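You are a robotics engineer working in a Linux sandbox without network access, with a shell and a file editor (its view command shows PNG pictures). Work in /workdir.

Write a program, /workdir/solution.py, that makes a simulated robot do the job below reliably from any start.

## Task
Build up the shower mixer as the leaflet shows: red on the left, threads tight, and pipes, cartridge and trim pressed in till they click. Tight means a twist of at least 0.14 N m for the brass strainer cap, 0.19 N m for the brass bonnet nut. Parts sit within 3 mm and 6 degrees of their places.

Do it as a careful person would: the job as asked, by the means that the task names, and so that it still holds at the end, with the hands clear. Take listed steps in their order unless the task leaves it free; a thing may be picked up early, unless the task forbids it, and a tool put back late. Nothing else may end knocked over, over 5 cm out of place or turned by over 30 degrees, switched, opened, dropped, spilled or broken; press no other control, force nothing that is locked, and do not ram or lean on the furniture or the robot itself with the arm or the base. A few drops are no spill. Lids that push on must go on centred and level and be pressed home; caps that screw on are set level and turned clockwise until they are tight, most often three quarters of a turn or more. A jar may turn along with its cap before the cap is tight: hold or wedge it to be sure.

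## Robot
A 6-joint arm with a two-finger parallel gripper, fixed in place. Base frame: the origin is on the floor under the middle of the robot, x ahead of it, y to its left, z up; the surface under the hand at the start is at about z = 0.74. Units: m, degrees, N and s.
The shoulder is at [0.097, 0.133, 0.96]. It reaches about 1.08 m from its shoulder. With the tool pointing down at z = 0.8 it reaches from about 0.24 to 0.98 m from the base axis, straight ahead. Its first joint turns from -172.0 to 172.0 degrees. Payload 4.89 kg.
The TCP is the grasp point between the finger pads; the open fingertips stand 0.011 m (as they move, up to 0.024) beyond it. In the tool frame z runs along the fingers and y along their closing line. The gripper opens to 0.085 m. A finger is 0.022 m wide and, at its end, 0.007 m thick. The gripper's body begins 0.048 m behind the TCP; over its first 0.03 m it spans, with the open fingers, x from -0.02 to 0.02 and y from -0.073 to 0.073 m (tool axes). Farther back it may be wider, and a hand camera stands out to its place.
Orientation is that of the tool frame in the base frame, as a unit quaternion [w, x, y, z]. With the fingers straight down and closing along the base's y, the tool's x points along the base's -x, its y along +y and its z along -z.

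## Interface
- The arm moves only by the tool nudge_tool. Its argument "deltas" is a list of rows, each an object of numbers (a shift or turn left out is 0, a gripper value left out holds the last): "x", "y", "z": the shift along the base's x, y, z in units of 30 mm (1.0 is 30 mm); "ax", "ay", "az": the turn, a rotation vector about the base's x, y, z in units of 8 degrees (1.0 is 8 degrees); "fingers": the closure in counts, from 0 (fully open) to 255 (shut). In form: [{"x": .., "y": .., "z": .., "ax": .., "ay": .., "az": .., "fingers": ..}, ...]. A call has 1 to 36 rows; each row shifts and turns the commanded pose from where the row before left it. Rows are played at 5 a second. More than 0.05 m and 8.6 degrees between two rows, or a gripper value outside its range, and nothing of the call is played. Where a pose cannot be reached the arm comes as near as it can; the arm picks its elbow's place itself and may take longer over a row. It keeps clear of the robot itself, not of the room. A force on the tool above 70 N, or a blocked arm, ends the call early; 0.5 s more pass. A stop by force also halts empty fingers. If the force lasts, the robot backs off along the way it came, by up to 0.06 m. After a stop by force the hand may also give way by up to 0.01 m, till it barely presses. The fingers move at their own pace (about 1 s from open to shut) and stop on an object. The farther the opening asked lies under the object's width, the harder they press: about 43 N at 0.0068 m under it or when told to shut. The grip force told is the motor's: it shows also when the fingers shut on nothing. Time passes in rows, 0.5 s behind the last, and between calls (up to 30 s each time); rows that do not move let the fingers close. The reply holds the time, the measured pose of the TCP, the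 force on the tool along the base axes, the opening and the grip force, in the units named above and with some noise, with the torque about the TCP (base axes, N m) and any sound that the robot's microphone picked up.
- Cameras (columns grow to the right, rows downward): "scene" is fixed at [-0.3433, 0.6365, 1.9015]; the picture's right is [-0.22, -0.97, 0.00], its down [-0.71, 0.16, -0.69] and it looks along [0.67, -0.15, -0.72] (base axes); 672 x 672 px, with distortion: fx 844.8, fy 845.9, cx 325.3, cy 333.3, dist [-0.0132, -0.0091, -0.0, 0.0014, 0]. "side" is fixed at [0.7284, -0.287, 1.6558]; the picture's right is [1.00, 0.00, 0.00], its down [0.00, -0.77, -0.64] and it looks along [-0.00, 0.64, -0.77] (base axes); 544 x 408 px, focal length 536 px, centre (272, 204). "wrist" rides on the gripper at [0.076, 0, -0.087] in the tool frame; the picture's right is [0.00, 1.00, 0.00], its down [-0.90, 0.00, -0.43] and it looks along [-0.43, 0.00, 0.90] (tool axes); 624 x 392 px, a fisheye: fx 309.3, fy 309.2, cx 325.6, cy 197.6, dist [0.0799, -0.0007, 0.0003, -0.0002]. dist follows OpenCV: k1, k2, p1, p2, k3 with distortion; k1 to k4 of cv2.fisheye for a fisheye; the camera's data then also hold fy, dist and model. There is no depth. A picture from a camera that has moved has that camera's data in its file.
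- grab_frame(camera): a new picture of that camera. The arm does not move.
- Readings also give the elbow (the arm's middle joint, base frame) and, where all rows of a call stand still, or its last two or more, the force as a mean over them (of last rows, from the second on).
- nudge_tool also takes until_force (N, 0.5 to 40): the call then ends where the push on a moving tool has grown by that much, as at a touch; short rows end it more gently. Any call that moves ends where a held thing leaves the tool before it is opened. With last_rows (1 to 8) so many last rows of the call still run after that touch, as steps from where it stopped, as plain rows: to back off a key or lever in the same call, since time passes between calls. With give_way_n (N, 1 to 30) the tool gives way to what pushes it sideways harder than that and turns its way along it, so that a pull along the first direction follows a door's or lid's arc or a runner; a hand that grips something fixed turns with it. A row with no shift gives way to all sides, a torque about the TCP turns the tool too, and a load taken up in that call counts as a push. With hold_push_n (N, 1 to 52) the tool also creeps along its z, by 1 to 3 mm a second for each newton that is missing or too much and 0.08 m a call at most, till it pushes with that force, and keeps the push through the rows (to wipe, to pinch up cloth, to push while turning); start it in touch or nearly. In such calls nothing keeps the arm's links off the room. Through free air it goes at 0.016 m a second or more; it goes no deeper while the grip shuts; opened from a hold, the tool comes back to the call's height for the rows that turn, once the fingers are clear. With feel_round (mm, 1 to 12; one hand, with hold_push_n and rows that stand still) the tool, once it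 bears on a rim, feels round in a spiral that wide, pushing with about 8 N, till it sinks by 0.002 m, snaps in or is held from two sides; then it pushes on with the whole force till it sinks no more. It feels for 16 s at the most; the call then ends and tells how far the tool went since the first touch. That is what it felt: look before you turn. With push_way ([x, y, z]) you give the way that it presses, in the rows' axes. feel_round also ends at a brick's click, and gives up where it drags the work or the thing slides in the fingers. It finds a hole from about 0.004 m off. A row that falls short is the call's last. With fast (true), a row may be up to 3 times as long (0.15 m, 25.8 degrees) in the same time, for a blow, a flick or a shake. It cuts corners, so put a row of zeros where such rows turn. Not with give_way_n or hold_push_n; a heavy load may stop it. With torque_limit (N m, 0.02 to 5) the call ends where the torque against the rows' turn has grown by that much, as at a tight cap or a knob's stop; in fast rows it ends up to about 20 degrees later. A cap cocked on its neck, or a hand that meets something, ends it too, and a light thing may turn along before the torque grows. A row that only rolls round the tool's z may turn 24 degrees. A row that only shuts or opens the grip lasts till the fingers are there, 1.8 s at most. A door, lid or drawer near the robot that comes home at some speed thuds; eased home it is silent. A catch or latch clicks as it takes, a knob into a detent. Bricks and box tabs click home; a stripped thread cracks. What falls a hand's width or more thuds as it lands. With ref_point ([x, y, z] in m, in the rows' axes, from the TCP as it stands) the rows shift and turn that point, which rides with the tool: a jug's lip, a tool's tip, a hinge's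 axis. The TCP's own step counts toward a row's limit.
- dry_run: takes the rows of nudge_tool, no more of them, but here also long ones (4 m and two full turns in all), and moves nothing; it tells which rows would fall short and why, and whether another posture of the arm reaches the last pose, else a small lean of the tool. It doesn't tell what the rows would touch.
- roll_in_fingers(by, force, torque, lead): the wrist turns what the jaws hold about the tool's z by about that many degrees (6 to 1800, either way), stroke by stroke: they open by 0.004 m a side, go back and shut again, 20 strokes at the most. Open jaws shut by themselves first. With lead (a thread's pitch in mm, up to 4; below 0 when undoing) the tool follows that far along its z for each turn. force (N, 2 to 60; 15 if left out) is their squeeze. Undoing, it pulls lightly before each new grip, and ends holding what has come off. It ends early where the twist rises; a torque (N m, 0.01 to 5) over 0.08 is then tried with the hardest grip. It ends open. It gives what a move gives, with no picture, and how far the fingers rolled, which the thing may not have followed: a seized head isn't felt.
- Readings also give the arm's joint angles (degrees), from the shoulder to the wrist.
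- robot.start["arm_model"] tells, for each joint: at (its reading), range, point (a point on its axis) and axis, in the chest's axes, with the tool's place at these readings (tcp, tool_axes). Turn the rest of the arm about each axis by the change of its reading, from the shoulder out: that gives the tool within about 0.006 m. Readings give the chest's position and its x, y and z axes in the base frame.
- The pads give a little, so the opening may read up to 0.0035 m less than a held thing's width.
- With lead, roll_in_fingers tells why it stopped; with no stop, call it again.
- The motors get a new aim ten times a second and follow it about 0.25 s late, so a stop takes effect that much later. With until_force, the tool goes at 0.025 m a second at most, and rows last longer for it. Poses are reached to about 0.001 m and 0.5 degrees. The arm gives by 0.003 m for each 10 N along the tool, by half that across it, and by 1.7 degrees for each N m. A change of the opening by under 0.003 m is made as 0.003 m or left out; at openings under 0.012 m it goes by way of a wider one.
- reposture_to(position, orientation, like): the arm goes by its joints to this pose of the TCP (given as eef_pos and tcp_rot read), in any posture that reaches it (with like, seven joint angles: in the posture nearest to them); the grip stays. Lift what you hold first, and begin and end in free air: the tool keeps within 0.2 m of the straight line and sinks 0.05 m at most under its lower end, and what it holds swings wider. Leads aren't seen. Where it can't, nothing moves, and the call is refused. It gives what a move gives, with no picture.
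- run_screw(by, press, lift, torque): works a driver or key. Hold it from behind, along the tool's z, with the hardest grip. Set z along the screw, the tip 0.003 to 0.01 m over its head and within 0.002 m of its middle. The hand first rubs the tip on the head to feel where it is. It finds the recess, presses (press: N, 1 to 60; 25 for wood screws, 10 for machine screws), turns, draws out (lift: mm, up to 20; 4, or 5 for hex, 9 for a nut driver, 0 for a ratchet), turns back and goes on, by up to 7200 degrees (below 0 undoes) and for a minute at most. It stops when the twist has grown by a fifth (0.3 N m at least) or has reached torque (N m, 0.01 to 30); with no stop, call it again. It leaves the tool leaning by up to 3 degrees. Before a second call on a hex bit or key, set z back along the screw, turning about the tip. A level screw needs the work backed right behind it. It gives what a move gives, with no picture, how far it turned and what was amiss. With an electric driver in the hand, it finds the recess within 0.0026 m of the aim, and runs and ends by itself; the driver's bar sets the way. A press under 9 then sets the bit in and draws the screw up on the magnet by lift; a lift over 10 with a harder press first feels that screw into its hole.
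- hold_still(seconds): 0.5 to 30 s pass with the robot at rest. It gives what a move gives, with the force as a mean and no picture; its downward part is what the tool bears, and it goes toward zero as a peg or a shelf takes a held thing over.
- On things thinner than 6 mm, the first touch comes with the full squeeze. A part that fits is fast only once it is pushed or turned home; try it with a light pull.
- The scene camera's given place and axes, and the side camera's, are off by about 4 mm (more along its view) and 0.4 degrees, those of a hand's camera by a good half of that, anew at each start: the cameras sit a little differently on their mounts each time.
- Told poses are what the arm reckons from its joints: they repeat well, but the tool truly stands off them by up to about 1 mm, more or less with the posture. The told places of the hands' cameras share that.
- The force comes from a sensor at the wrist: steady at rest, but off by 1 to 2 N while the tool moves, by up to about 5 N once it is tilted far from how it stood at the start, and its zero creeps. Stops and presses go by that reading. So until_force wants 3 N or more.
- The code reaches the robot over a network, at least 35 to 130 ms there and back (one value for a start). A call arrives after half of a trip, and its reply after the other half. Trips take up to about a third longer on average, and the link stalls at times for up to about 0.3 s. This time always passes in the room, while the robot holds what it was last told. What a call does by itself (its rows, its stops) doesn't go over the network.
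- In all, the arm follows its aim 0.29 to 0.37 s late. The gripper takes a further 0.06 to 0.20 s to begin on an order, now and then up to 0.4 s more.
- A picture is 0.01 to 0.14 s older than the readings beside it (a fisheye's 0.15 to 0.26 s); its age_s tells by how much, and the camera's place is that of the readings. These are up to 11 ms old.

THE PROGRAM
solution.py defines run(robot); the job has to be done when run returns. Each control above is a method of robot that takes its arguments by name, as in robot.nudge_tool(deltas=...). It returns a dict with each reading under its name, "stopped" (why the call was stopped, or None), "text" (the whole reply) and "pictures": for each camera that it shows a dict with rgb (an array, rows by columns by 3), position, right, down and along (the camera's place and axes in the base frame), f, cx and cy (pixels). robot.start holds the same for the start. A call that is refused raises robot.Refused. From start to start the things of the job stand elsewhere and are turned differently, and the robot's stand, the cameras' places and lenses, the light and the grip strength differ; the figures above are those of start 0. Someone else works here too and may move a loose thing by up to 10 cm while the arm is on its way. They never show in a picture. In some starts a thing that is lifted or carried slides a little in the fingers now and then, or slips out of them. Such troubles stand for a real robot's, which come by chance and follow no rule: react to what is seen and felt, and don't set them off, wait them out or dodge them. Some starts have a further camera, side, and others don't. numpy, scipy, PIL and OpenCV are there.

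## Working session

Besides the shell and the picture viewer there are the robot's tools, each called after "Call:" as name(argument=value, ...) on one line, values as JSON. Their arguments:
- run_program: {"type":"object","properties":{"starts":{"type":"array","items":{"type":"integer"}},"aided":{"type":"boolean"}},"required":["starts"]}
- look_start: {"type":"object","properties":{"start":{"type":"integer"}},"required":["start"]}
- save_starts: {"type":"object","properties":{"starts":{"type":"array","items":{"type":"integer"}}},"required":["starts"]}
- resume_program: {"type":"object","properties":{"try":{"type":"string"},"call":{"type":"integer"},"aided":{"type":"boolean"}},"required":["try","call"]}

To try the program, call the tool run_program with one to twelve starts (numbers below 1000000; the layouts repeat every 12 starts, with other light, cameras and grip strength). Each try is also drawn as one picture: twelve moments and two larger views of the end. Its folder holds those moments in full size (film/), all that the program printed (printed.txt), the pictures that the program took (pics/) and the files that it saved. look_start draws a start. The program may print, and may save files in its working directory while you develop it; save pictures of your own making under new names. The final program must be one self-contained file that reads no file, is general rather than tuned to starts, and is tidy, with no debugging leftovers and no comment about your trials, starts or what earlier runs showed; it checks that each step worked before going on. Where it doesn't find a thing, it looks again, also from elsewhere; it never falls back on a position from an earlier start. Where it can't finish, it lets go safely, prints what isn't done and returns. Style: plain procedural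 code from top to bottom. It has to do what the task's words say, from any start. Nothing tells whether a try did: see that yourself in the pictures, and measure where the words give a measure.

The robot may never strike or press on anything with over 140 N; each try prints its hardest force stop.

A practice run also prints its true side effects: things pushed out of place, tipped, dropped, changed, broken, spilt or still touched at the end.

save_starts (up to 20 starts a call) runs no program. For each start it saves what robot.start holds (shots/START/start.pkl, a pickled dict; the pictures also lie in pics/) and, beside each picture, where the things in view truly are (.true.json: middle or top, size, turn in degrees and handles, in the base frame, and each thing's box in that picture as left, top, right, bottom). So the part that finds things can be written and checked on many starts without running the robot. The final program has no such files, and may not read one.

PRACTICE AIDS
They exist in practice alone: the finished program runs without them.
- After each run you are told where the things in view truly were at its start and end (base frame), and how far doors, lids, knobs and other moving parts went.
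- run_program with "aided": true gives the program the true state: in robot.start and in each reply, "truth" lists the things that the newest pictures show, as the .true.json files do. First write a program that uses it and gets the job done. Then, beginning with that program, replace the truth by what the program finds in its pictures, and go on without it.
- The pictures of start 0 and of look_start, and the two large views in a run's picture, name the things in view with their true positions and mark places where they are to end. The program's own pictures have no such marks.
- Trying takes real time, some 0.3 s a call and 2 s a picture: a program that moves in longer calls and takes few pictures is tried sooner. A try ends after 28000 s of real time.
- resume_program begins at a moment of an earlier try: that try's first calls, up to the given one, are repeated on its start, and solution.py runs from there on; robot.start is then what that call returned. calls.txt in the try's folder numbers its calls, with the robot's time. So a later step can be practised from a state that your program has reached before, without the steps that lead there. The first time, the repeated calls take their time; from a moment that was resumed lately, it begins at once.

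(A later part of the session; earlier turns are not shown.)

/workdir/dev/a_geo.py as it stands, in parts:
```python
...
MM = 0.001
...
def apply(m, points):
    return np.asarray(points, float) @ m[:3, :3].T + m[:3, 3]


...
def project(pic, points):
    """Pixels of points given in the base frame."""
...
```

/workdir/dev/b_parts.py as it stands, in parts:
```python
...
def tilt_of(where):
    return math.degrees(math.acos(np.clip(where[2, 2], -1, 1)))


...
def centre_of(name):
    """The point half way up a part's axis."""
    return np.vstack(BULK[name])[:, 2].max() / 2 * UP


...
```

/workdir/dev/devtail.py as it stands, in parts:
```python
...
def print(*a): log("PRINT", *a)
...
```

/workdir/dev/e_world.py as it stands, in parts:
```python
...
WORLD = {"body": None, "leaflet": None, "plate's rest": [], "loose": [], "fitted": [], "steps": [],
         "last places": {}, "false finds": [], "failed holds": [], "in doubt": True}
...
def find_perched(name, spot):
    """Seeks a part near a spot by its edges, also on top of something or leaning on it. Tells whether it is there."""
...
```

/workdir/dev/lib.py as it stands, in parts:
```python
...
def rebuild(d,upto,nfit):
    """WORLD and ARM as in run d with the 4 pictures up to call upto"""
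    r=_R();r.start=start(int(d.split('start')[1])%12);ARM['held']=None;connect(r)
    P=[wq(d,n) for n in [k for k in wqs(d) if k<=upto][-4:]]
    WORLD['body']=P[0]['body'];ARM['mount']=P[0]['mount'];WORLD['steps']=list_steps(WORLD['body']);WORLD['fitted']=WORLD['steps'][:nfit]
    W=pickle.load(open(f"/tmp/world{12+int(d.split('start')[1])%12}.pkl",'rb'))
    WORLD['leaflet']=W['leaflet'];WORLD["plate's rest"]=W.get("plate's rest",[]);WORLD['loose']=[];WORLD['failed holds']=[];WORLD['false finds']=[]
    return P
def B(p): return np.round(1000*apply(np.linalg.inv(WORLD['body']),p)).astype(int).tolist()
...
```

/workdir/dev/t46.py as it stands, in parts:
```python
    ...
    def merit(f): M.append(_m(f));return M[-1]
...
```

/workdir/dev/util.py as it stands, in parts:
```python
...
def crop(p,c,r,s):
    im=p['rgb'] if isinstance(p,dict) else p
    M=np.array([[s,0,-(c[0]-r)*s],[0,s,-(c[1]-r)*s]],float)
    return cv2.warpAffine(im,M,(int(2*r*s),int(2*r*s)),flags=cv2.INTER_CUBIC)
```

```bash
cd /workdir; cat dev/d_arm.py dev/f_handle.py
```

```text
# The arm. ARM holds its measures, its last reply, the tool's pose as read and as commanded, and the part in the hand.

ARM = {"held": None, "clicks": 0}
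FULL_OPEN = 0.0853
GIVE = 0.0004
ROLL_LIMIT = 166


class Setback(Exception):
    """A step went otherwise than planned."""


def note(reply):
    w, x, y, z = reply["tcp_rot"]
    ARM.update(reply=reply, tool=pose(reply["eef_pos"], Rotation.from_quat([x, y, z, w]).as_matrix()))
    ARM["clicks"] += any("heard" in row and ("snap" in row or "click" in row) for row in reply["text"].split("\n"))
    part = ARM["held"]
    if part and (reply["opening"] < part["width"] - 0.006 or "left the tool" in (reply["stopped"] or "")):
        ARM.update(held=None, slipped=part["name"], aim=ARM["tool"])
        raise Setback(f"the {part['name']} slipped out of the fingers")
    return reply


def connect(robot):
    """Takes the arm's measures from its model and notes where it stands."""
    model = robot.start["arm_model"]
    base, _, shoulder, elbow, wrist, hand, flange = np.array(model["point"], float)
    across = np.array(model["axis"][1])
    ARM.update(robot=robot, mount=NOMINAL_MOUNT, base=base + robot.start["chest position"],
               offset=(hand - base) @ across, link=abs((flange - hand) @ model["axis"][5]),
               stem=(model["tcp"] - hand) @ model["axis"][6], upper=np.linalg.norm(np.cross(elbow - shoulder, across)),
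               fore=np.linalg.norm(np.cross(wrist - elbow, across)))
    note(robot.start)
    ARM["aim"] = ARM["tool"]


def wrist_of(place, z):
    """For a TCP and a tool axis: the wrist's three centres, and the tool's x when the last joint reads zero."""
    hand = place - ARM["stem"] * z
    out = hand - ARM["base"]
    across = heading(bearing(out) + math.degrees(math.acos(min(ARM["offset"] / math.hypot(*out[:2]), 1))))
    link = unit(np.cross(z, across))
    knee = hand - ARM["link"] * link
    return [hand, knee, knee - ARM["offset"] * across], -link


def spare_reach(tool):
    """How far the arm is from full stretch, and from folding against its own body."""
    hand, _, wrist = np.subtract(wrist_of(tool[:3, 3], tool[:3, 2])[0], ARM["base"])
    nearest = np.interp(bearing(hand), (40, 55, 95, 135), (0.28, 0.39, 0.41, 0.53))
    return min(ARM["upper"] + ARM["fore"] - 0.008 - np.linalg.norm(wrist), math.hypot(*hand[:2]) - nearest)


def easier(place):
    """The level direction in which the reach gets easier."""
    out = place - ARM["base"]
    return heading(bearing(out)) * (1 if math.hypot(*out[:2]) < 0.6 else -1)


def roll_of(tool):
    zero = wrist_of(tool[:3, 3], tool[:3, 2])[1]
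    return math.degrees(math.atan2(np.cross(zero, tool[:3, 0]) @ tool[:3, 2], zero @ tool[:3, 0]))


def rolled(place, z, roll):
    z = unit(z)
    return pose(place, frame(turn(z, roll) @ wrist_of(place, z)[1], z))


def within_reach(tool):
    way = easier(tool[:3, 3])
    for _ in range(100):
        if spare_reach(tool) >= 0:
            break
        tool = shifted(tool, 0.003 * way)
    return tool


def arm_points(tool):
    """Points on the underside of the wrist and the forearm."""
    centres = wrist_of(tool[:3, 3], tool[:3, 2])[0]
    back = ARM["base"] - centres[2]
    span = np.linalg.norm(back)
    rise = math.acos(min((ARM["fore"] ** 2 + span ** 2 - ARM["upper"] ** 2) / (2 * ARM["fore"] * span), 1))
    centres.append(centres[2] + ARM["fore"] * turn(np.cross(back, UP), math.degrees(rise)) @ unit(back))
    spine = np.vstack([np.linspace(a, b, n) for a, b, n in zip(centres, centres[1:], (4, 4, 10))])
    return (spine[:, None] + np.vstack([disc(45, -30, n=8), [0, 0, -0.055]])).reshape(-1, 3)


def tip(opening):
    """How far the fingertips stand beyond the TCP."""
    return np.interp(opening, [0.018, 0.031, 0.045, 0.0585, 0.072, 0.0853], [24.3, 23.7, 21.9, 19.5, 16, 11.1]) * MM


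def finger_solids(opening):
    half, end = opening / 2 / MM, tip(opening) / MM
    pad = box((-11, 11), (half, half + 7.5), (end - 38, end))
    knuckle = np.vstack([box((-14, 14), (half + 1, half + 13), [end - 33]),
                         box((-19.5, 19.5), (half - 2, half + 27), [end - 48]),
                         box((-16, 16), (8, 62 + 0.16 * half), (-58 - 0.5 * half, -88))])
    return [solid * (1, side, 1) for solid in (pad, knuckle) for side in (1, -1)]


@functools.lru_cache(maxsize=None)
def hand_points(opening):
    housing = [drum((38, -78), (44, -130), n=12), box((-58, 100), (-25, 25), (-78, -125))]
    return np.vstack([cloud(finger_solids(opening), 0.005), cloud(housing, 0.009)])


def apart(a, b):
    return np.linalg.norm(a[:3, 3] - b[:3, 3]), np.linalg.norm(rotvec(b[:3, :3] @ a[:3, :3].T))


def line(start, goal, step=0.045, turn_step=8.0):
    """The poses of a straight move."""
    change = np.r_[goal[:3, 3] - start[:3, 3], rotvec(goal[:3, :3] @ start[:3, :3].T)]
    distance, angle = apart(start, goal)
    n = max(1, math.ceil(distance / step), math.ceil(angle / turn_step))
    return [changed(start, change * k / n) for k in range(1, n + 1)]


def follow(path, opening=None, **options):
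    """Plays the poses as rows. Tells whether they ran to their end."""
    for first in range(0, len(path), 36):
        rows = []
        for goal in path[first:first + 36]:
            shift, spin = goal[:3, 3] - ARM["aim"][:3, 3], rotvec(goal[:3, :3] @ ARM["aim"][:3, :3].T)
            rows.append(dict(zip(("x", "y", "z", "ax", "ay", "az"), np.r_[shift / 0.03, spin / 8].round(5).tolist())))
            if opening is not None:
                rows[-1]["fingers"] = float(np.clip(255 * (1 - opening / FULL_OPEN), 0, 255))
            ARM["aim"] = goal
        reply = note(ARM["robot"].nudge_tool(deltas=rows, **options))
        if reply["stopped"] or "out of reach" in reply["text"]:
            if "until_force" in options:
                # The hand may have given way; a still row brings it back to where it touched.
                note(ARM["robot"].nudge_tool(deltas=[{"x": 0}]))
            ARM["aim"] = ARM["tool"]
            return False
    return True


def move(goal, step=0.045, **options):
    return follow(line(ARM["aim"], goal, step) + [goal], **options)


def advance(shift, step=0.015, **options):
    return move(shifted(ARM["aim"], shift), step, **options)


def spin(angle, step=23, **options):
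    """Rolls the tool about its own axis; pointing down, a positive angle is clockwise."""
    count = max(math.ceil(abs(angle) / step), 1)
    return follow([ARM["aim"] @ twist(angle * (k + 1) / count) for k in range(count)], **options)


def settle(goal, within=0.0004, tries=7, way=-UP):
    """Goes to a pose and corrects what the joints leave over; they only answer to steps of about a millimetre."""
    if max(np.divide(apart(ARM["aim"], goal), (0.0001, 0.05))) > 1:
        move(goal, 0.01)
    for k in range(tries):
        distance, angle = apart(ARM["tool"], goal)
        if distance > 0.01 or angle > 5:
            raise Setback("the hand did not get to its place")
        if distance < within * (1 + 0.1 * k) and angle < 0.45:
            break
        miss = np.r_[goal[:3, 3] - ARM["tool"][:3, 3], rotvec(goal[:3, :3] @ ARM["tool"][:3, :3].T)]
        ARM["aim"] = changed(goal, -miss * (1 if distance > 0.001 or angle > 0.45 else 0.6))
        follow([shifted(goal, -0.002 * way), goal, goal])


def set_fingers(opening):
    return follow([ARM["aim"]] * 2, opening=opening)


def force():
    """The mean force on the tool at rest."""
    return np.array(note(ARM["robot"].hold_still(seconds=0.5))["mean force"])


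def ease(way, tare):
    """Backs off until the tool barely pushes."""
    for _ in range(4):
        push = (tare - force()) @ way
        ARM["aim"] = ARM["tool"]
        if push < 3:
            break
        advance(-way * push * GIVE)


def take_picture():
    """A picture from the hand's camera, without the pixels that the fingers cover."""
    pic = prepared(ARM["robot"].grab_frame(camera="wrist")["pictures"]["wrist"])
    pic["tool"] = pose(ARM["tool"][:3, 3], camera_axes(pic).T @ LENS_AXES.T)
    fingers = [apply(pic["tool"], solid) for solid in finger_solids(ARM["reply"]["opening"])]
    return without(mounted(pic, ARM["mount"]), fingers)


# Taking parts and putting them down. A hold is the tool's pose in the part's frame; a grip is its inverse.

# The width of each part where it is taken, and how high on a standing part the fingertips come.
WIDTHS = {"strainer": 15, "cap": 35, "red pipe": 15, "blue pipe": 15, "cartridge": 17, "nut": 44, "ring": 30,
          "sleeve": 50, "plate": 56, "lever": 42, "button": 26}
FINGERTIPS = {"strainer": 31, "cap": 12, "cartridge": 60, "nut": 4, "ring": 2, "sleeve": 42, "plate": 10, "lever": 12,
              "button": 8}
# Where along its axis a part is taken when it lies, the best place first, and when it stands on its head.
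ALONG = {"strainer": (36, 28), "cap": (18,), "red pipe": (40, 30, 50, 20, 70), "blue pipe": (40, 30, 50, 20, 70),
         "cartridge": (69,), "nut": (15, 9), "ring": (14, 6), "sleeve": (50, 30), "lever": (-3,), "button": (14,)}
ALONG_ON_HEAD = {"strainer": 8, "cap": 8, "nut": 4, "lever": 3, "button": 3}
TORQUES = {"cap": 0.21, "nut": 0.28}
PLAY = 0.011
STAND_OFF = pose((0, 0, -0.06))
PITCHES = (0, 14, -14, 27, -27, 40, -40, 50, -50)
MARGINS = (0.002, 0.004, 0.008, 0.014)


def pinch(name, point, floor, side, pitch=0):
    """The tool's pose with the pads' ends round a point, but not under the floor, and with the camera on this side."""
    axes, end = frame(heading(side), -UP) @ turn(ACROSS, pitch), tip(WIDTHS[name] * MM)
    place = point - (end - 0.006) * axes[:, 2]
    return pose(at_height(place, max(place[2], floor - end * axes[2, 2] + 0.011 * abs(axes[2, 0]))), axes)


def standing_holds(name):
    """The ways to take a standing part. Only a straight hold, with any marks in the camera's sight, does to fit it.

    The lever's hub has eight sides, and only on its flats does it not turn in the fingers.
    """
    found = []
    for pitch, side in itertools.product(PITCHES, np.arange(-180, 180, 22.5 if name == "lever" else 15)):
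        off = abs(wrap(side, 180))
        if name == "lever" and off > 45:
            continue
        sound = {"lever": off == 22.5, "plate": off <= 45, "cartridge": abs(side) <= 45}.get(name, True)
        cost = {"lever": 4 * (abs(side) > 90) + 1 - sound, "plate": off / 15, "cartridge": abs(side) / 10}.get(name, 0)
        floor = max(FINGERTIPS[name] - abs(pitch) / 8, 9 if name == "plate" else 2)
        hold = pinch(name, np.zeros(3), floor * MM, side, pitch)
        found.append((cost + abs(pitch) / 8, hold, sound and not pitch))
        for aside in () if pitch else (-5, 5, -8, 8):
            ready = sound and name not in TORQUES and abs(aside) < 6
            found.append((cost + abs(aside) / 2, hold @ pose((aside * MM, 0, 0)), ready))
    return found


def holds(part):
    """All the ways to take a part, each with a cost and with whether the part can be fitted so."""
    name, where, found = part["name"], part["pose"], []
    if is_standing(part):
        return standing_holds(name)
    if tilt_of(where) < 155:
        places, sides = ALONG[name], (bearing(where[:3, 2]), bearing(-where[:3, 2]))
    else:
        places = [ALONG_ON_HEAD.get(name, 8)]
        sides = bearing(where[:3, 1]) + np.arange(0, 360, {"lever": 180, "cap": 30}.get(name, 15))
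    for pitch, (k, along), side in itertools.product(PITCHES, enumerate(places), sides):
        tool = pinch(name, apply(where, along * MM * UP), bottom_of(part) + 0.002, side, pitch)
        hold, ready = np.linalg.inv(where) @ tool, "pipe" in name and along <= 50 and not pitch
        for lean in (0, 20, -20) if tilt_of(where) < 155 and name not in ("cap", "lever") else (0,):
            found.append((2 * k + abs(pitch) / 8 + abs(lean) / 4, twist(lean) @ hold, ready and not lean))
    return found


def crowding(tool, opening, maps):
    """How tight it is for the hand to come in to this pose: 0 with room to spare, infinite where it cannot."""
    back = tool @ STAND_OFF
    spare = min(spare_reach(tool), spare_reach(back))
    if spare < 0 or max(abs(roll_of(tool)), abs(roll_of(back))) > ROLL_LIMIT or not is_from_above(tool):
        return math.inf
    hand = apply(tool, hand_points(round(opening, 3)))
    if struck(hand, maps[0]) or sunk(np.vstack([arm_points(tool), arm_points(back)]), maps[-1]) > 0:
        return math.inf
    swept = np.vstack([hand - k * 0.02 * tool[:3, 2] for k in range(4)])
    touched = sum(struck(swept, heights) > 0 for heights in maps)
    return (0, 2, 5, 12, math.inf)[touched] + 3 * (spare < 0.02)


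def failures_of(tool):
    """The cost of trying again what has been tried from about this pose."""
    count = sum(max(np.divide(apart(tool, failed), (0.015, 25))) < 1 for failed in WORLD["failed holds"])
    return 6 * count if count < 3 else math.inf


def open_holds(part, solids=None):
    """The holds that the hand can get to, the best first."""
    maps = [relief(solids or obstacles(part), margin) for margin in MARGINS]
    found = []
    for cost, hold, ready in holds(part):
        tool = part["pose"] @ hold
        cost += crowding(tool, WIDTHS[part["name"]] * MM + PLAY, maps) + abs(roll_of(tool)) / 100
        if cost + failures_of(tool) < math.inf:
            found.append((cost + failures_of(tool), hold, ready))
    return sorted(found, key=lambda entry: entry[0])


def close_on(part):
    """Shuts the fingers on a part, which brings it to the middle between them."""
    width = WIDTHS[part["name"]] * MM
    if not (set_fingers(0) and width - 0.005 < ARM["reply"]["opening"] < width + 0.003):
        raise Setback(f"the fingers did not get hold of the {part['name']}")
    grip = np.linalg.inv(ARM["tool"]) @ part["pose"]
    grip[1, 3] = 0
    ARM["held"] = dict(part, grip=grip, width=width)


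def release():
    opening, ARM["held"] = ARM["held"]["width"] + PLAY, None
    set_fingers(opening)
    ARM["aim"] = ARM["tool"]


def draw_back(distance=0.06):
    move(within_reach(ARM["aim"] @ pose((0, 0, -distance))), 0.015)


def pick_up(part, hold):
    name = part["name"]
    WORLD["in doubt"], part["sure"] = True, False
    travel(part["pose"] @ hold @ STAND_OFF, WIDTHS[name] * MM + PLAY)
    if "perched" not in part and refine(part, [without(take_picture(), mixer_solids())], (6, 4, 3, 2, 1.5)) < 0.25:
        raise Setback(f"the {name} is no longer where it was")
    goal = part["pose"] @ hold
    WORLD["failed holds"].append(goal)
    settle(goal @ STAND_OFF, 0.001, 2)
    if move(goal, 0.005, until_force=7):
        settle(goal, 0.0006, 3)
    elif apart(ARM["tool"], goal)[0] > 0.003:
        raise Setback(f"the fingers met something on their way to the {name}")
    close_on(part)
    WORLD["failed holds"].pop()
    drop_from_list(part)
    lift_clear()


def lift_clear():
    """Lifts the part a little, and draws it out from under whatever overhangs it."""
    points, heights = apply(ARM["aim"], load_points(ARM["reply"]["opening"])), relief(obstacles(), 0.004)
    shifts = [reach * heading(side) for reach in np.arange(0, 0.05, 0.004) for side in range(0, 360, 20)]
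    shift = next((s for s in shifts if sunk(points + s + 0.008 * UP, heights) < 0), shifts[0])
    lifted = shifted(ARM["aim"], 0.008 * UP)
    path = line(ARM["aim"], lifted, 0.004) + line(lifted, within_reach(shifted(lifted, shift)), 0.004)
    if not follow(path, until_force=15):
        release()
        raise Setback("the part is caught")


def free_spots(part):
    """Places within easy reach that leave room round the part, also when the mixer is finished; the nearest first."""
    radius = radius_of(part["name"])
    for room in (0.06, 0.03):
        heights = relief(obstacles(part) + solids_of(WORLD["steps"]), radius + room)
        grid = itertools.product(np.arange(-0.44, 0.45, 0.02), np.arange(-0.28, 0.15, 0.02), [0])
        spots = [spot for spot in apply(WORLD["body"], list(grid))
                 if sunk(spot, heights) < 0 and 0.46 < gap(spot, ARM["base"]) < 0.82
                 and all(gap(spot, rest) > radius + room + 0.11 for rest in WORLD["plate's rest"])]
        if spots:
            break
    return sorted(spots, key=lambda spot: gap(spot, part["pose"][:3, 3]))[:60:10]


def stance_in_hand(name, hold, tilt):
    """How a part that is held so rests at this tilt, with the fingers level and the hand above it."""
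    square = turn(UP, 90 - bearing(hold[:3, 1]))
    options = [turn(ACROSS, angle) @ square for angle in (tilt, -tilt)]
    return resting(name, min(options, key=lambda axes: axes[2] @ hold[:3, 2]))


def is_from_above(tool):
    return tool[2, 2] < -0.55


def can_land(name, hold, tilt):
    """Whether the hand stays over the table when it puts a part that is held so down at this tilt."""
    tool = stance_in_hand(name, hold, tilt) @ hold
    return is_from_above(tool) and apply(tool, hand_points(round(WIDTHS[name] * MM + PLAY, 3)))[:, 2].min() > -MM


def landing(part, hold, stance, spots, maps):
    """The best pose in which to put a part down in this stance, or None. A lying part must be easy to stand up."""
    name, now, opening = part["name"], part["pose"] @ hold, WIDTHS[part["name"]] * MM + PLAY
    onward = [] if "pipe" in name or not 45 < tilt_of(stance) < 135 else [
        other for _, other, _ in holds({"name": name, "pose": stance})
        if can_land(name, other, 30 * (name == "lever"))][:4]
    for spot in spots if is_from_above(stance @ hold) else []:
        found = []
        for yaw in range(0, 360, 20):
            where = upright(spot, yaw) @ stance
            tool, outward = where @ hold, heading(bearing(spot - ARM["base"]))
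            cost = abs(roll_of(tool) - roll_of(now)) / 40 - 3 * tool[:3, 2] @ outward + crowding(tool, opening, maps)
            if "pipe" in name:
                cost -= 30 * where[:3, 2] @ way_of(name)
            elif onward and cost < math.inf:
                cost += 2 * min(crowding(where @ other, opening, maps) for other in onward)
            found.append((cost, where))
        cost, where = min(found, key=lambda entry: entry[0])
        if cost < math.inf:
            return where
    return None


def plan_landing(part, choices):
    """One of these holds and a pose to put the part down in: as near upright as can be, and a pipe lying.

    A lever from its side is let go at a slant, from which it tips onto its foot.
    """
    name, spots, maps = part["name"], free_spots(part), [relief(obstacles(part), margin) for margin in MARGINS]
    for tilt in (90,) if "pipe" in name else (0, 30, 90, 180) if name == "lever" else (0, 90, 180):
        for hold in choices:
            where = landing(part, hold, stance_in_hand(name, hold, tilt), spots, maps)
            if where is not None:
                return hold, where
    raise Setback(f"there is no place to put the {name} down")


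def put_down(where, sure):
    part = ARM["held"]
    goal = where @ np.linalg.inv(part["grip"])
    travel(shifted(goal, 0.02 * UP))
    settle(shifted(goal, 0.02 * UP), 0.001, 2)
    tare = force()
    advance(-0.026 * UP, 0.002, until_force=4)
    ease(-UP, tare)
    shift = at_height(ARM["tool"][:3, 3] - goal[:3, 3], 0)
    release()
    WORLD["loose"].append({"name": part["name"], "pose": shifted(where, shift), "sure": sure})
    draw_back(0.07)


def lanes(part, maps):
    """The ways in which a part can slide to where the hand gets at it, each with the length that takes."""
    name, tight, opening = part["name"], relief(obstacles(part), MM), WIDTHS[part["name"]] * MM + PLAY
    core = 0.7 * apply(part["pose"], cloud(BULK[name][:1 if name == "lever" else None])) + 0.3 * middle_of(part)
    tools = [part["pose"] @ hold for _, hold, _ in holds(part)]
    tools = tools[::len(tools) // 30 + 1]
    for side in bearing(part["pose"][:3, 2] + 0.01 * WORLD["body"][:3, 0]) + np.arange(0, 360, 15):
        for length in np.arange(0.015, 0.25, 0.015):
            shift = length * heading(side)
            if struck(core + shift, tight):
                break
            if length > 0.02 and any(crowding(shifted(tool, shift), opening, maps) < 4 for tool in tools):
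                yield side, length
                break


def shove(part):
    """Pushes a part that the fingers cannot get round into the open with their shut tips. Tells whether it could."""
    middle, points = middle_of(part), apply(part["pose"], cloud(BULK[part["name"]]))
    before, after = ([relief(solids, margin) for margin in MARGINS] for solids in (obstacles(), obstacles(part)))
    options = itertools.product(lanes(part, after), (0, -7, 7, -12, 12), range(0, 360, 90), PITCHES)
    found = [(math.inf, None, None)]
    for (side, length), aside, facing, pitch in options:
        way, axes = heading(side), frame(heading(side + facing), -UP) @ turn(ACROSS, pitch)
        along, beside = (points - middle) @ way, (points - middle) @ heading(side + 90) - aside * MM
        behind = middle + way * (np.min(along[abs(beside) < 0.012]) - 0.016) + aside * MM * heading(side + 90)
        tool = pose(at_height(behind, bottom_of(part) + 0.003 + 0.011 * abs(axes[2, 0])) - tip(0) * axes[:, 2], axes)
        cost = 50 * length + abs(aside) / 4 + abs(pitch) / 4 + abs(roll_of(tool)) / 100 + crowding(tool, 0, before)
        for share in np.arange(length + 0.008, 0, -0.015):
            cost += 0 if cost == math.inf else crowding(shifted(tool, share * way), 0, after) * 0.015 / length
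        found.append((cost + failures_of(tool), tool, (length + 0.008) * way))
    cost, tool, stroke = min(found, key=lambda entry: entry[0])
    if cost == math.inf:
        return False
    WORLD["in doubt"], part["sure"] = True, False
    WORLD["failed holds"].append(tool)
    travel(tool @ STAND_OFF, 0)
    settle(tool @ STAND_OFF, 0.001, 2)
    if move(tool, 0.005, until_force=6):
        advance(stroke, 0.003, until_force=12)
    draw_back()
    return True


def put_aside(part):
    """Moves a part to where it is easy to take. Where the hand cannot get at it, a neighbour in the way goes first."""
    choices = open_holds(part)
    if not choices:
        near = sorted(WORLD["loose"], key=lambda other: gap(middle_of(other), middle_of(part)))[1:]
        near = [other for other in near if gap(middle_of(other), middle_of(part)) < 0.2 and open_holds(other)]
        in_the_way = [other for other in near if open_holds(part, obstacles(part, other))]
        if not in_the_way and shove(part):
            return
        if near:
            return put_aside((in_the_way or near)[0])
        part["sure"] = False
        raise Setback(f"the hand cannot get at the {part['name']}")
    hold, where = plan_landing(part, [hold for _, hold, _ in choices])
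    pick_up(part, hold)
    put_down(where, is_standing(part) and part["name"] != "cartridge" or "pipe" in part["name"])
    WORLD["in doubt"] = False
```

```bash
cd /workdir; cat dev/g_fit.py; cat dev/devtail.py dev/xnear.py
```

```text
# The assembly, in the leaflet's order. Lengths in millimetres: x and z of the part's foot at its place; how far
# short of its place it is brought, and where it stops sliding freely; the opening and the height at which the
# fingertips feel it afterwards.

ORDER = [
    # name        x      z    yaw   start  free  opening  top   finish
    ("strainer",  -66,   52,  None,  40,    0,    0,      40,   "rest"),
    ("strainer",  66,    52,  None,  40,    0,    0,      40,   "rest"),
    ("cap",       -66,   72,  None,  30,    5,    0,      26,   "screw"),
    ("cap",       66,    72,  None,  30,    5,    0,      26,   "screw"),
    ("red pipe",  -194,  0,   0,     32,    1.5,  0,      0,    "click"),
    ("blue pipe", 194,   0,   180,   32,    1.5,  0,      0,    "click"),
    ("cartridge", 0,     52,  90,    62,    26,   0,      106,  "click"),
    ("nut",       0,     92,  None,  75,    6.5,  24,     18,   "screw"),
    ("ring",      0,     110, None,  57,    0,    21,     12,   "press"),
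    ("sleeve",    0,     75,  None,  92,    0,    41,     60,   "press"),
    ("plate",     0,     108, 0,     60,    1.5,  66,     5.5,  "click"),
    ("lever",     0,     138, -90,   30,    2,    19,     30,   "click"),
    ("button",    0,     162, None,  16,    1.5,  0,      16,   "click"),
]
PUSHES = {"click": 56, "press": 25}


def list_steps(body):
    steps = []
    for name, x, z, yaw, start, free, opening, top, finish in ORDER:
        if "pipe" in name:
            seat = body @ upright((x * MM, 0, INLET_HEIGHT), yaw) @ pose(axes=turn(ACROSS, 90))
            way = seat[:3, 2]
            touch = pose(seat[:3, 3] - 0.011 * way + 0.012 * UP, frame(way, -UP))
        else:
            seat, way = body @ upright((x * MM, 0, z * MM), yaw or 0), -UP
            touch = pose(seat[:3, 3] + (top * MM + tip(opening * MM)) * UP, frame(-body[:3, 1], -UP))
        steps.append({"name": name, "pose": seat, "way": way, "keyed": yaw is not None, "start": start * MM,
                      "free": free * MM, "touch": touch, "opening": opening * MM, "finish": finish,
                      "entered": False, "tight": False, "clicks before": 0, "retries": 0})
    return steps


def seat_for(step, grip):
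    """The tool's pose with the part at its place. A round part may be turned any way."""
    tool = step["pose"] @ np.linalg.inv(grip)
    if step["keyed"]:
        return tool
    roll = -150 if step["finish"] == "screw" else np.clip(roll_of(ARM["aim"]), -90, 90)
    return step["pose"] @ twist(roll_of(tool) - roll) @ np.linalg.inv(grip)


def is_fast(step):
    """Whether the part has been turned tight, or has clicked since it was set on."""
    return step["tight"] or (step["finish"] == "click" and ARM["clicks"] > step["clicks before"])


def enter(step):
    """Notes that from now on the part may be on the mixer."""
    step.update({"entered": True, "tight": False, "clicks before": ARM["clicks"], "retries": 0})


def short_of(step, goal):
    return (goal[:3, 3] - ARM["tool"][:3, 3]) @ step["way"]


def make_room(step):
    """Moves a loose part that would be in the hand's way, or hard to get at once this step is done."""
    hand = np.vstack([apply(shifted(step["touch"], -back * step["way"]), hand_points(0.026))
                      for back in np.arange(-0.04 * ("pipe" in step["name"]), step["start"] + 0.02, 0.01)])
    for part in WORLD["loose"]:
        if part["name"] != step["name"] and np.linalg.norm((middle_of(part) - step["pose"][:3, 3])[:2]) < 0.2:
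            now, then = (min([cost for cost, _, _ in open_holds(part, obstacles(part) + solids_of(more))] + [99])
                         for more in ([], [step]))
            if then > now + 3 or sunk(hand, relief(solids_of([part]), 0.006)) > 0:
                put_aside(part)
                return True
    return False


def fetch(step):
    """Ends with the step's part in the hand, held so that it can be fitted. Tells whether the part was found."""
    for _ in range(10):
        if WORLD["in doubt"] or not any(part["name"] == step["name"] for part in WORLD["loose"]):
            survey()
        for part in [part for part in WORLD["loose"] if not part["sure"]]:
            examine(part)
        parts = [part for part in WORLD["loose"] if part["name"] == step["name"]]
        if WORLD["in doubt"] or (parts and make_room(step)):
            continue
        if not parts:
            return False
        parts.sort(key=lambda part: np.linalg.norm(middle_of(part) - step["pose"][:3, 3]))
        for part in [part for part in parts if "perched" not in part]:
            for _, hold, ready in open_holds(part):
                if ready and (not step["keyed"] or abs(roll_of(step["pose"] @ hold)) < ROLL_LIMIT - 15):
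                    pick_up(part, hold)
                    return True
        put_aside(parts[0])
    raise Setback(f"no good hold of the {step['name']} was found")


def check_grip():
    """Looks at the part in the fingers, and takes account of it where it has slid or turned."""
    part, pic = ARM["held"], take_picture()
    name, expected = part["name"], pic["tool"] @ part["grip"]
    if "pipe" in name:
        slack, lead, limit = (3, 3, 3, 4, 4, 0), 0.09 * UP, 0.011
    else:
        slack, lead, limit = (0.2, 0.2, 4, 0.5, 0.5, 6 * (name in ("plate", "lever"))), 0 * UP, 0.003
    found = fit_outline([pic], looks_of(name, expected), expected, slack, (10, 6, 4, 3, 2, 1.5))
    if found["quality"] > 0.4 and np.linalg.norm(apply(found["pose"], lead) - apply(expected, lead)) > limit:
        expected = found["pose"]
    if name in ("cartridge", "plate", "lever"):
        expected = expected @ twist(skew_of(name, expected, [pic]))
    part["grip"] = np.linalg.inv(pic["tool"]) @ expected


def bring(step):
    """Carries the part to just short of its place. Tells the tool's pose with the part in its place."""
    back = -step["way"] * step["start"]
    travel(shifted(seat_for(step, ARM["held"]["grip"]), back))
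    check_grip()
    goal = seat_for(step, ARM["held"]["grip"])
    settle(shifted(goal, back), way=step["way"])
    enter(step)
    WORLD["in doubt"] = False
    return goal


def slide_in(step, goal, tare):
    """Moves the part in as far as it goes freely, and feels for the hole where it lands on a rim."""
    way = step["way"]
    for _ in range(4):
        advance(way * max(short_of(step, goal) - step["free"] + 0.001, 0), 0.002, until_force=7)
        if short_of(step, goal) < step["free"] + 0.0025:
            return
        ease(way, tare)
        follow([ARM["aim"]] * 3, hold_push_n=10, feel_round=4, push_way=way.tolist())
        ease(way, tare)
    raise Setback(f"the {step['name']} does not go in")


def press(step, goal, tare, limit):
    """Pushes in small steps till it clicks. A level push bends the wrist, which each step makes up for."""
    way = step["way"]
    stride = np.r_[0.0018 * way - 0.00012 * (1 + way[2]) * UP, 0.17 * np.cross(-UP, way)]
    for _ in range(45):
        if is_fast(step) or (tare - ARM["reply"]["ft_force"]) @ way > limit or short_of(step, goal) < -0.003:
            break
        if not follow([changed(ARM["aim"], stride)]):
            break


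def find_notch(step, goal, tare):
    """Where the cartridge's lug stands on the rim, twists it a little either way until it goes into the notch."""
    angle = 0
    for target in (*range(2, 11, 2), *range(-2, -15, -2), *range(12, 19, 2), 0):
        if is_fast(step) or not 0.0025 < short_of(step, goal) < 0.009:
            return
        spin(target - angle, 2, torque_limit=0.6)
        press(step, goal, tare, 22)
        angle = target


def take_hold(step, short, skew, roll):
    """Takes a part that is on the mixer, this far short of its place and this askew. Tells the tool's pose at home."""
    name, back = step["name"], -step["way"] * short
    part = {"name": name, "pose": shifted(step["pose"], back) @ twist(skew)}
    options = [(cost, hold) for cost, hold, ready in holds(part) if ready]
    hold = min(options, key=lambda entry: entry[0] + abs(roll_of(part["pose"] @ entry[1]) - roll) / 15)[1]
    tool = part["pose"] @ hold
    travel(tool @ STAND_OFF, WIDTHS[name] * MM + PLAY)
    if not move(tool, 0.005, until_force=7):
        raise Setback(f"the fingers met something beside the {name}")
    settle(tool, 0.0006, 3)
    close_on(part)
    return step["pose"] @ hold


def screw(step, rest):
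    """Turns the part clockwise, stroke by stroke, until it is tight."""
    name = step["name"]
    place = pinch(name, step["pose"][:3, 3], step["pose"][2, 3] + (FINGERTIPS[name] + 3) * MM, 0)[:3, 3]
    for _ in range(9):
        if not spin(min(120 - roll_of(ARM["aim"]), 284), 8, hold_push_n=5, torque_limit=0.12):
            while ARM["reply"]["moment"][2] - rest < TORQUES[name] and roll_of(ARM["aim"]) < ROLL_LIMIT:
                spin(2)
            step["tight"] = ARM["reply"]["moment"][2] - rest >= TORQUES[name]
        release()
        if step["tight"]:
            return
        spin(-ROLL_LIMIT - roll_of(ARM["aim"]))
        settle(rolled(place, -UP, -ROLL_LIMIT), 0.0007, 2)
        close_on(step)
    release()


def insert(step, goal):
    tare, rest = force(), ARM["reply"]["moment"][2]
    slide_in(step, goal, tare)
    if step["finish"] == "screw":
        screw(step, rest)
    else:
        if "pipe" in step["name"]:
            press(step, goal, tare, 44)
        if step["name"] == "cartridge":
            press(step, goal, tare, 24)
            find_notch(step, goal, tare)
        ease(step["way"], tare)
        release()
    step["clear by"] = 0.012
    draw_back(0.07 if step["name"] in ("cartridge", "nut") else 0.05)


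def skew_on_mixer(step):
    """Looks by how many degrees the plate or the lever is turned from its place."""
    return skew_of(step["name"], step["pose"], [take_picture()]) if step["name"] in ("plate", "lever") else 0


def feel_for(step):
    """Touches the part with the fingertips and presses it home. Tells how far it is short of its place, or None."""
    way, touch, start = step["way"], step["touch"], step.pop("clear by", step["start"] + 0.01)
    travel(shifted(touch, -way * start), step["opening"])
    settle(shifted(touch, -way * start), 0.0007, 3, way)
    tare, short = force(), None
    straight = step["finish"] in PUSHES and abs(skew_on_mixer(step)) < 2.5
    if not advance(way * (start + 0.005), 0.002, until_force=5) and short_of(step, touch) > -0.0035:
        if straight and not is_fast(step) and short_of(step, touch) < step["free"] + 0.003:
            press(step, touch, tare, PUSHES[step["finish"]])
            ease(way, tare)
        short = short_of(step, touch)
    move(shifted(touch, -way * (start + 0.01)), 0.01)
    return short


def try_again(step, short):
    """Takes hold of a part that is not home and works it in once more, or takes it out where that is of no use."""
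    name, cocked, skew = step["name"], step["tight"], skew_on_mixer(step)
    step["retries"] += 1
    goal = take_hold(step, short, skew, 150 if cocked else -150 if step["finish"] == "screw" else 0)
    if cocked:
        spin(-150 - roll_of(ARM["aim"]), 8)
        step["tight"] = False
    elif "pipe" in name and short < 0.004:
        ARM["held"]["reversed"] = True
        raise Setback(f"the {name} does not click this way round")
    elif is_fast(step) and abs(skew) > 4:
        raise Setback(f"the {name} sits askew")
    elif step["retries"] > 2 and step["finish"] != "screw":
        raise Setback(f"the {name} does not go home")
    elif skew:
        spin(skew, 4, torque_limit=0.3)
    insert(step, goal)


def free_hand(step):
    """Backs out of wherever a setback has left the hand, and puts down what it still holds."""
    ARM["aim"], part = ARM["tool"], ARM["held"]
    if not part:
        if "slipped" in ARM:
            WORLD["last places"][ARM.pop("slipped")] = ARM["tool"][:3, 3]
            if not step["entered"] and gap(ARM["tool"][:3, 3], step["pose"][:3, 3]) < 0.06:
                enter(step)
                WORLD["in doubt"] = True
        set_fingers(min(ARM["reply"]["opening"] + 0.006, FULL_OPEN))
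        return draw_back(0.07)
    if step["entered"]:
        out = step["start"] - short_of(step, step["pose"] @ np.linalg.inv(part["grip"]))
        if not advance(-step["way"] * out, 0.004, until_force=40):
            release()
            return draw_back(0.07)
        step["entered"] = False
    if part.pop("reversed", False):
        part["grip"] = part["grip"] @ END_FOR_END
    part["pose"] = ARM["tool"] @ part["grip"]
    put_down(plan_landing(part, [np.linalg.inv(part["grip"])])[1], False)


def is_home(step, short):
    """Whether a part that is this far short of its place counts as fitted."""
    holding = is_fast(step) or step["finish"] in ("rest", "press")
    return short < 0.0025 and holding and abs(skew_on_mixer(step)) < 4.5


def fit(step):
    """Does one step of the leaflet. Tells whether the part is at its place and fast."""
    upset, time_up = False, ARM["reply"]["time"] + 1500
    for _ in range(16):
        if ARM["reply"]["time"] > time_up:
            break
        try:
            if upset:
                free_hand(step)
            upset = False
            short = feel_for(step) if step["entered"] else None
            if short is None:
                WORLD["in doubt"] |= step["entered"]
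                step["entered"] = False
                if not fetch(step):
                    print(f"The {step['name']} is nowhere to be seen.")
                    return False
                insert(step, bring(step))
            elif is_home(step, short):
                return True
            else:
                try_again(step, short)
        except (Setback, ARM["robot"].Refused) as setback:
            print(f"Fitting the {step['name']}: {setback}.")
            upset = True
    return False


def stand_clear():
    """Lowers whatever is still in the hand till it touches, lets go, and takes the hand away."""
    ARM["aim"] = ARM["tool"]
    if ARM["held"]:
        ARM["held"] = None
        advance((TABLE - ARM["tool"][2, 3]) * UP, 0.003, until_force=5)
        set_fingers(min(ARM["reply"]["opening"] + PLAY, FULL_OPEN))
    draw_back(0.08)


def assemble():
    if not find_body():
        print("The mixer's body is nowhere to be seen.")
        return
    WORLD["steps"] = list_steps(WORLD["body"])
    for step in WORLD["steps"]:
        if not fit(step):
            return
        WORLD["fitted"].append(step)


def run(robot):
    connect(robot)
    for stage in (assemble, stand_clear):
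        try:
            stage()
        except (Setback, robot.Refused) as setback:
            print(f"Stopped: {setback}.")
    if len(WORLD["fitted"]) < len(ORDER):
        print("Not fitted:", ", ".join(name for name, *_ in ORDER[len(WORLD["fitted"]):]))


# ---------------------------------------------------------------- development only
import pickle as _pk, time as _tm, traceback as _tb, base64 as _b64
np.set_printoptions(precision=4, suppress=True, linewidth=220)
DEV = dict(n=0, truth=None, pics=0, t0=_tm.time())
_print = print
_logf = open("log.txt", "w")
_STD = ("time", "eef_pos", "tcp_rot", "ft_force", "moment", "opening", "grasp_force", "joint angles", "elbow", "chest position", "chest axes", "joints allow a turn about the tool's z of", "mean force")
def log(*a):
    _print(f"[{DEV['n']}]", *a, file=_logf, flush=True)
def mm(v): return np.round(1000 * np.asarray(v, float), 1).tolist()
class _Proxy:
    def __init__(self, robot):
        self._r = robot; self.Refused = robot.Refused; self.start = robot.start; DEV["truth"] = robot.start.get("truth")
    def __getattr__(self, name):
        f = getattr(self._r, name)
        def call(**kw):
            if name == "nudge_tool" and DEV.get("tamper"): kw = DEV["tamper"](kw)
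            r = f(**kw); DEV["n"] += 1
            if r.get("truth"):
                DEV["truth"] = r["truth"]
                if name == "grab_frame":
                    for o in r["truth"]: DEV.setdefault("all", {})[(o["name"], tuple(np.round(o["centre"], 2)))] = dict(o, n=DEV["n"])
            if "eef_pos" in r:
                o = {k: (len(v) if k == "deltas" else v) for k, v in kw.items()}
                ex = [l for l in r["text"].split("\n") if l.split(":")[0] not in _STD + ("stops so far",)]
                p = np.array(r["eef_pos"]); B = DEV.get("body")
                if B is not None: p = apply(np.linalg.inv(B), p)
                F = np.array(r.get("mean force", r["ft_force"]))
                if B is not None: F = B[:3, :3].T @ F
                DEV["peak"] = max(DEV.get("peak", 0), round(float(np.linalg.norm(F)))); DEV["twist"] = max(DEV.get("twist", 0), r["moment"][2])
                log("   .", name[:6], " ".join(f"{k}={v}" for k, v in o.items()).replace("deltas=", "n"), "t", r["time"], mm(p), "F", F.round(1).tolist(), "Mz", r["moment"][2], "op", mm(r["opening"]), r["grasp_force"], "q7", r["joint angles"][6], *ex)
            return r
        return call
_take_picture = take_picture
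def take_picture():
    pic = _take_picture()
    keep = {k: v for k, v in pic.items() if k not in ("tints", "smooth", "clear", "rgb")}
    keep.update(truth=DEV["truth"], mount=ARM["mount"], opening=ARM["reply"]["opening"], held=ARM["held"], body=WORLD["body"], png=cv2.imencode(".png", pic["rgb"])[1].tobytes())
    _pk.dump(keep, open(f"w{DEV['n']:04d}.pkl", "wb")); log("   pic", DEV["n"])
    return pic
_H = {"strainer": 40, "cap": 26, "nut": 18, "ring": 12, "sleeve": 60, "plate": 20, "lever": 30, "button": 16, "red pipe": 90, "blue pipe": 90, "cartridge": 106}
def _mid(name, T): return apply(T, np.array([{"lever": 32, "cartridge": 2 * (T[2, 2] > .9)}.get(name, 0), 0, _H[name] / 2]) * MM)
def _true(name, T):
    c = _mid(name, T)
    os_ = [o for o in DEV["truth"] or [] if o["name"].endswith(name.split()[-1]) and (" " not in name or o["name"].startswith(name.split()[0]))]
    if not os_: return "-"
    o = min(os_, key=lambda o: np.linalg.norm(o["centre"] - c))
    yaw = f" dyaw {wrap(o['yaw'] + {'lever': -90, 'cartridge': 90}.get(name, 0) - bearing(T[:3, 0])):.1f}" if name in ("lever", "cartridge", "plate") and T[2, 2] > .9 else ""
    return f"true-own {mm((o['centre'] - c) @ ARM['tool'][:3, :3])} tilt {o['tilt']}{yaw}"
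def _b(p): return np.round(mm(apply(np.linalg.inv(WORLD["body"]), p))).astype(int).tolist()
def _lost(names): return [(o["name"], _b(np.array(o["centre"])), o["tilt"]) for (nm, _), o in DEV.get("all", {}).items() if any(nm.endswith(n.split()[-1]) for n in names) and DEV["n"] - o["n"] < 26]
def _wrap(fname, before=None, after=None):
    f = globals()[fname]
    def g(*a, **k):
        pre = before(*a, **k) if before else None
        r = f(*a, **k)
        if after: after(pre, r, *a, **k)
        return r
    globals()[fname] = g
_fo = fit_outline
def fit_outline(*a, **k):
    r = _fo(*a, **k); DEV["fit"] = r; return r
def _tilt(m): return round(math.degrees(math.acos(min(1, abs(m[2, 2])))))
def _measured(pre, r, guess):
    DEV["body"] = WORLD["body"]; log("body", WORLD["body"][:3, 3], bearing(WORLD["body"][:3, 0]), round(DEV["fit"]["quality"], 2), mm((ARM["mount"] - NOMINAL_MOUNT)[:3, 3]))
_wrap("measure_body", None, _measured)
_wrap("identify", None, lambda pre, r, *a: log("SURVEY missing", r, "found", [(p["name"], _b(middle_of(p)), round(tilt_of(p["pose"]))) for p in WORLD["loose"] if not p["sure"]], _lost(r)))
_wrap("refine", lambda part, *a: part["pose"], lambda pre, q, part, pics, *a: len(pics) == 1 and log("refine", part["name"], f"q {q:.2f} moved {apart(pre, part['pose'])[0] * 1000:.1f}mm {apart(pre, part['pose'])[1]:.1f}deg", _true(part["name"], part["pose"])))
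_wrap("pick_up", lambda part, hold: log("PICK", part["name"], _b(middle_of(part)), "tilt", _tilt(part["pose"] @ hold), "roll", round(roll_of(part["pose"] @ hold))))
_wrap("put_down", lambda where, sure: log("PUT", _b(where[:3, 3]), "tilt", round(tilt_of(where))))
_wrap("best_rest", None, lambda pre, r, name, pics, spot: log("EXAM", name, _b(apply(r["pose"], centre_of(name))), f"tilt {tilt_of(r['pose']):.0f} q {r['quality']:.2f}", _true(name, r["pose"])))
def _checked(pre, r):
    p = ARM["held"]; seen = np.linalg.inv(ARM["tool"]) @ DEV["fit"]["pose"]
    log("grip", p["name"], f"q {DEV['fit']['quality']:.2f} seen", mm((seen - pre)[:3, 3]), rotvec(seen[:3, :3] @ pre[:3, :3].T).round(1).tolist(), "taken", mm((p["grip"] - pre)[:3, 3]), _true(p["name"], ARM["tool"] @ p["grip"]))
_wrap("check_grip", lambda: ARM["held"]["grip"], _checked)
_wrap("skew_on_mixer", None, lambda pre, r, step: step["name"] in ("plate", "lever") and log("skew", step["name"], round(float(r), 1), _true(step["name"], step["pose"])))
_wrap("find_perched", lambda name, spot: DEV["n"], lambda pre, r, name, spot: log("EXAM PERCHED", name, _b(spot), r, r and (_b(middle_of(WORLD["loose"][-1])), round(tilt_of(WORLD["loose"][-1]["pose"])), _true(name, WORLD["loose"][-1]["pose"])), _lost([name])))
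_wrap("shove", lambda part: log("RAKE", part["name"], _b(middle_of(part)), round(tilt_of(part["pose"]))))
_wrap("slide_in", None, lambda pre, r, step, goal, tare: log("slid", mm(short_of(step, goal))))
_wrap("press", lambda *a: DEV["n"], lambda pre, r, step, goal, tare, limit: limit != 22 and log("pressed", step["name"], "fast", is_fast(step), "short", mm(short_of(step, goal)), "peak", DEV.pop("peak", 0)))
_wrap("find_notch", lambda *a: (DEV["n"], roll_of(ARM["tool"])), lambda pre, r, step, goal, tare: DEV["n"] > pre[0] and log("notch", DEV["n"] - pre[0], round(roll_of(ARM["tool"]) - pre[1], 1), mm(short_of(step, goal))))
_wrap("screw", None, lambda pre, r, step, rest: log("screwed", is_fast(step), "peak", DEV.pop("twist", 0)))
_wrap("feel_for", None, lambda pre, r, step: log("FELT", step["name"], r if r is None else mm(r), "fast", is_fast(step), "t", round(ARM["reply"]["time"])))
def print(*a): log("PRINT", *a)
_run = run
def run(robot):
    try: _run(_Proxy(robot))
    except Exception as e: log(_tb.format_exc()); _print("DEV CRASH", repr(e)[:150])
    log("done, real s", round(_tm.time() - DEV["t0"]), "sim", ARM["reply"]["time"])

# forced drops close to the mixer, for practice
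_rng = np.random.default_rng()
_todo = {n for n, p in (("sleeve", .2), ("nut", .15), ("ring", .15), ("cartridge", .15), ("plate", .8), ("lever", .8), ("button", .9)) if _rng.random() < p}
def _tamper(kw):
    part, rows = ARM["held"], kw["deltas"]
    if not (part and DEV.get("carrying")) or part["name"] not in _todo or len(rows) < 5: return kw
    p = ARM["tool"][:3, 3] + 0.03 * np.cumsum([[r["x"], r["y"], r["z"]] for r in rows], 0)
    q = apply(np.linalg.inv(WORLD["body"]), p); r = np.hypot(q[:, 0], q[:, 1])
    ks = [k for k in range(1, len(rows) - 1) if 0.015 < r[min(k + 1, len(rows) - 1)] < (0.135 if part["name"] == "plate" else 0.095)]
    if not ks: return kw
    k = int(_rng.choice(ks)); _todo.discard(part["name"])
    rows = [dict(r) for r in rows[:k + 3]]
    rows[k]["fingers"] = float(255 * (1 - (part["width"] + 0.008) / FULL_OPEN))
    rows = rows[:31] + [dict(x=0.0)] * 2 + [dict(fingers=255.0)] * 2
    log("FORCED DROP", part["name"], "at", np.round(q[k + 1] * 1000).astype(int).tolist())
    return dict(kw, deltas=rows)
DEV["tamper"] = _tamper
_bring = bring
def bring(step):
    DEV["carrying"] = True
    try: return _bring(step)
    finally: DEV["carrying"] = False
_fit = fit
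def fit(step):
    ok = _fit(step)
    if not ok:
        log("CLOSE PICS")
        for roll in (-135, -45, 45, 135): look_from(view_pose(apply(WORLD["body"], (0, 0, 0.1)), 0.24, roll, 25))
        log("LOST", _lost([step["name"]]))
    return ok
```

```bash
cd /workdir; for n in 136 137 139 143; do echo == $n; grep -E "FORCED|PERCHED|LOST|CLOSE|PRINT|SURVEY" runs/031_start$n/log.txt | tail -9 | cut -c1-230; done; nproc
```

```text
== 136
[892] EXAM PERCHED button [27, 22, 214] False False [('white lever button', [50, 43, 121], 0)]
[916] SURVEY missing ['button'] found [] [('white lever button', [50, 43, 121], 0)]
[924] EXAM PERCHED button [0, 0, 0] False False [('white lever button', [50, 43, 121], 0)]
[948] SURVEY missing ['button'] found [] [('white lever button', [50, 43, 121], 0)]
[956] EXAM PERCHED button [27, 22, 214] False False [('white lever button', [50, 43, 121], 0)]
[956] PRINT The button is nowhere to be seen.
[956] CLOSE PICS
[965] LOST [('white lever button', [50, 43, 121], 0)]
[966] PRINT Not fitted: button
== 137
[780] EXAM PERCHED button [-8, -16, 213] False False [('white lever button', [11, -42, 121], 180)]
[804] SURVEY missing ['button'] found [] [('white lever button', [11, -42, 121], 180)]
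[812] EXAM PERCHED button [0, 0, 0] False False [('white lever button', [11, -42, 121], 180)]
[836] SURVEY missing ['button'] found [] [('white lever button', [11, -42, 121], 180)]
[844] EXAM PERCHED button [-8, -16, 213] False False [('white lever button', [11, -42, 121], 180)]
[844] PRINT The button is nowhere to be seen.
[844] CLOSE PICS
[853] LOST [('white lever button', [11, -42, 121], 180)]
[854] PRINT Not fitted: button
== 139
[805] EXAM PERCHED button [-10, -36, 214] False False [('white lever button', [-36, -31, 126], 90)]
[829] SURVEY missing ['button'] found [] [('white lever button', [-36, -31, 126], 90)]
[837] EXAM PERCHED button [0, 0, 0] False False [('white lever button', [-36, -31, 126], 90)]
[861] SURVEY missing ['button'] found [] [('white lever button', [-36, -31, 126], 90)]
[869] EXAM PERCHED button [-10, -36, 214] False False [('white lever button', [-36, -31, 126], 90)]
[869] PRINT The button is nowhere to be seen.
[869] CLOSE PICS
[878] LOST [('white lever button', [-36, -31, 126], 90)]
[879] PRINT Not fitted: button
== 143
[717] EXAM PERCHED button [13, 33, 214] False False [('white lever button', [27, 64, 121], 0)]
[741] SURVEY missing ['button'] found [] [('white lever button', [27, 64, 121], 0)]
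[749] EXAM PERCHED button [0, 0, 0] False False [('white lever button', [27, 64, 121], 0)]
[773] SURVEY missing ['button'] found [] [('white lever button', [27, 64, 121], 0)]
[781] EXAM PERCHED button [13, 33, 214] False False [('white lever button', [27, 64, 121], 0)]
[781] PRINT The button is nowhere to be seen.
[781] CLOSE PICS
[790] LOST [('white lever button', [27, 64, 121], 0)]
[791] PRINT Not fitted: button
2
```

```bash
cd /workdir/dev; cat > t49.py <<'E'
exec(open("/workdir/dev/lib.py").read())
import sys,time
def look_round(*a): return P
_f=fit_outline
rows=[]
for a in sys.argv[1:]:
    d,upto,name,x,y,nf=a.split(':')
    P=rebuild(d,int(upto),int(nf));t0=time.time();F=[]
    def fit_outline(pics,looks,guess,*a,**k):
        r=_f(pics,looks,guess,*a,**k);F.append((guess,r));return r
    tr=[o for p in P for o in p['truth'] if o['name'].endswith(name)][:1]
    ok=find_perched(name,apply(WORLD['body'],(int(x)*MM,int(y)*MM,0)))
    print(a,round(time.time()-t0),'s',[(B(np.array(o['centre'])),o['tilt'],o['yaw']) for o in tr],ok)
    for g,r in sorted(F,key=lambda e:-merit(e[1]))[:4]:
        print('   ',B(apply(g,centre_of(name))),round(tilt_of(g)),'->',B(apply(r['pose'],centre_of(name))),round(tilt_of(r['pose'])),round(merit(r)),r['hits'],r['points'])
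    c=np.array(tr[0]['centre'])
    ims=[]
    for p in P:
        ims.append(crop(p,project(p,c),50,3))
    rows.append(np.hstack(ims))
cv2.imwrite('/workdir/pics/a.png',np.vstack(rows)[...,::-1])
E
python t49.py 031_start136:956:button:27:22:12 031_start137:844:button:-8:-16:12 031_start139:869:button:-10:-36:12 031_start143:781:button:13:33:12
```

```text
031_start136:956:button:27:22:12 3 s [([50, 43, 121], 0, -77.0)] False
    [109, -3, 83] 45 -> [112, -5, 83] 29 1 55 154
    [-96, 3, 80] 0 -> [-99, 3, 89] 5 -1 40 117
    [178, 7, 79] 45 -> [180, 7, 78] 54 -16 27 124
    [193, 4, 39] 45 -> [188, 2, 45] 55 -19 22 116
031_start137:844:button:-8:-16:12 3 s [([11, -42, 121], 180, 74.0)] False
    [115, -15, 83] 45 -> [109, -16, 91] 42 -16 41 163
    [2, -77, 156] 180 -> [0, -77, 154] 170 -19 101 344
    [114, -8, 83] 45 -> [114, -9, 77] 48 -20 26 132
    [42, 65, 129] 90 -> [43, 64, 134] 89 -23 40 180
031_start139:869:button:-10:-36:12 3 s [([-36, -31, 126], 90, 167.0)] False
    [116, 6, 80] 0 -> [111, 4, 92] 3 -16 36 148
    [114, -10, 83] 45 -> [115, -10, 79] 40 -17 30 134
    [116, -10, 83] 45 -> [113, -11, 81] 39 -18 33 145
    [114, -10, 83] 45 -> [114, -10, 83] 42 -20 30 144
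031_start143:781:button:13:33:12 3 s [([27, 64, 121], 0, 75.0)] False
    [-75, 73, 35] 45 -> [-75, 74, 28] 76 -4 50 154
    [115, -4, 83] 45 -> [113, -6, 85] 51 -7 51 165
    [-128, 11, 80] 0 -> [-130, 9, 82] 9 -18 26 125
    [-59, -47, 133] 90 -> [-57, -50, 133] 91 -21 36 162
```

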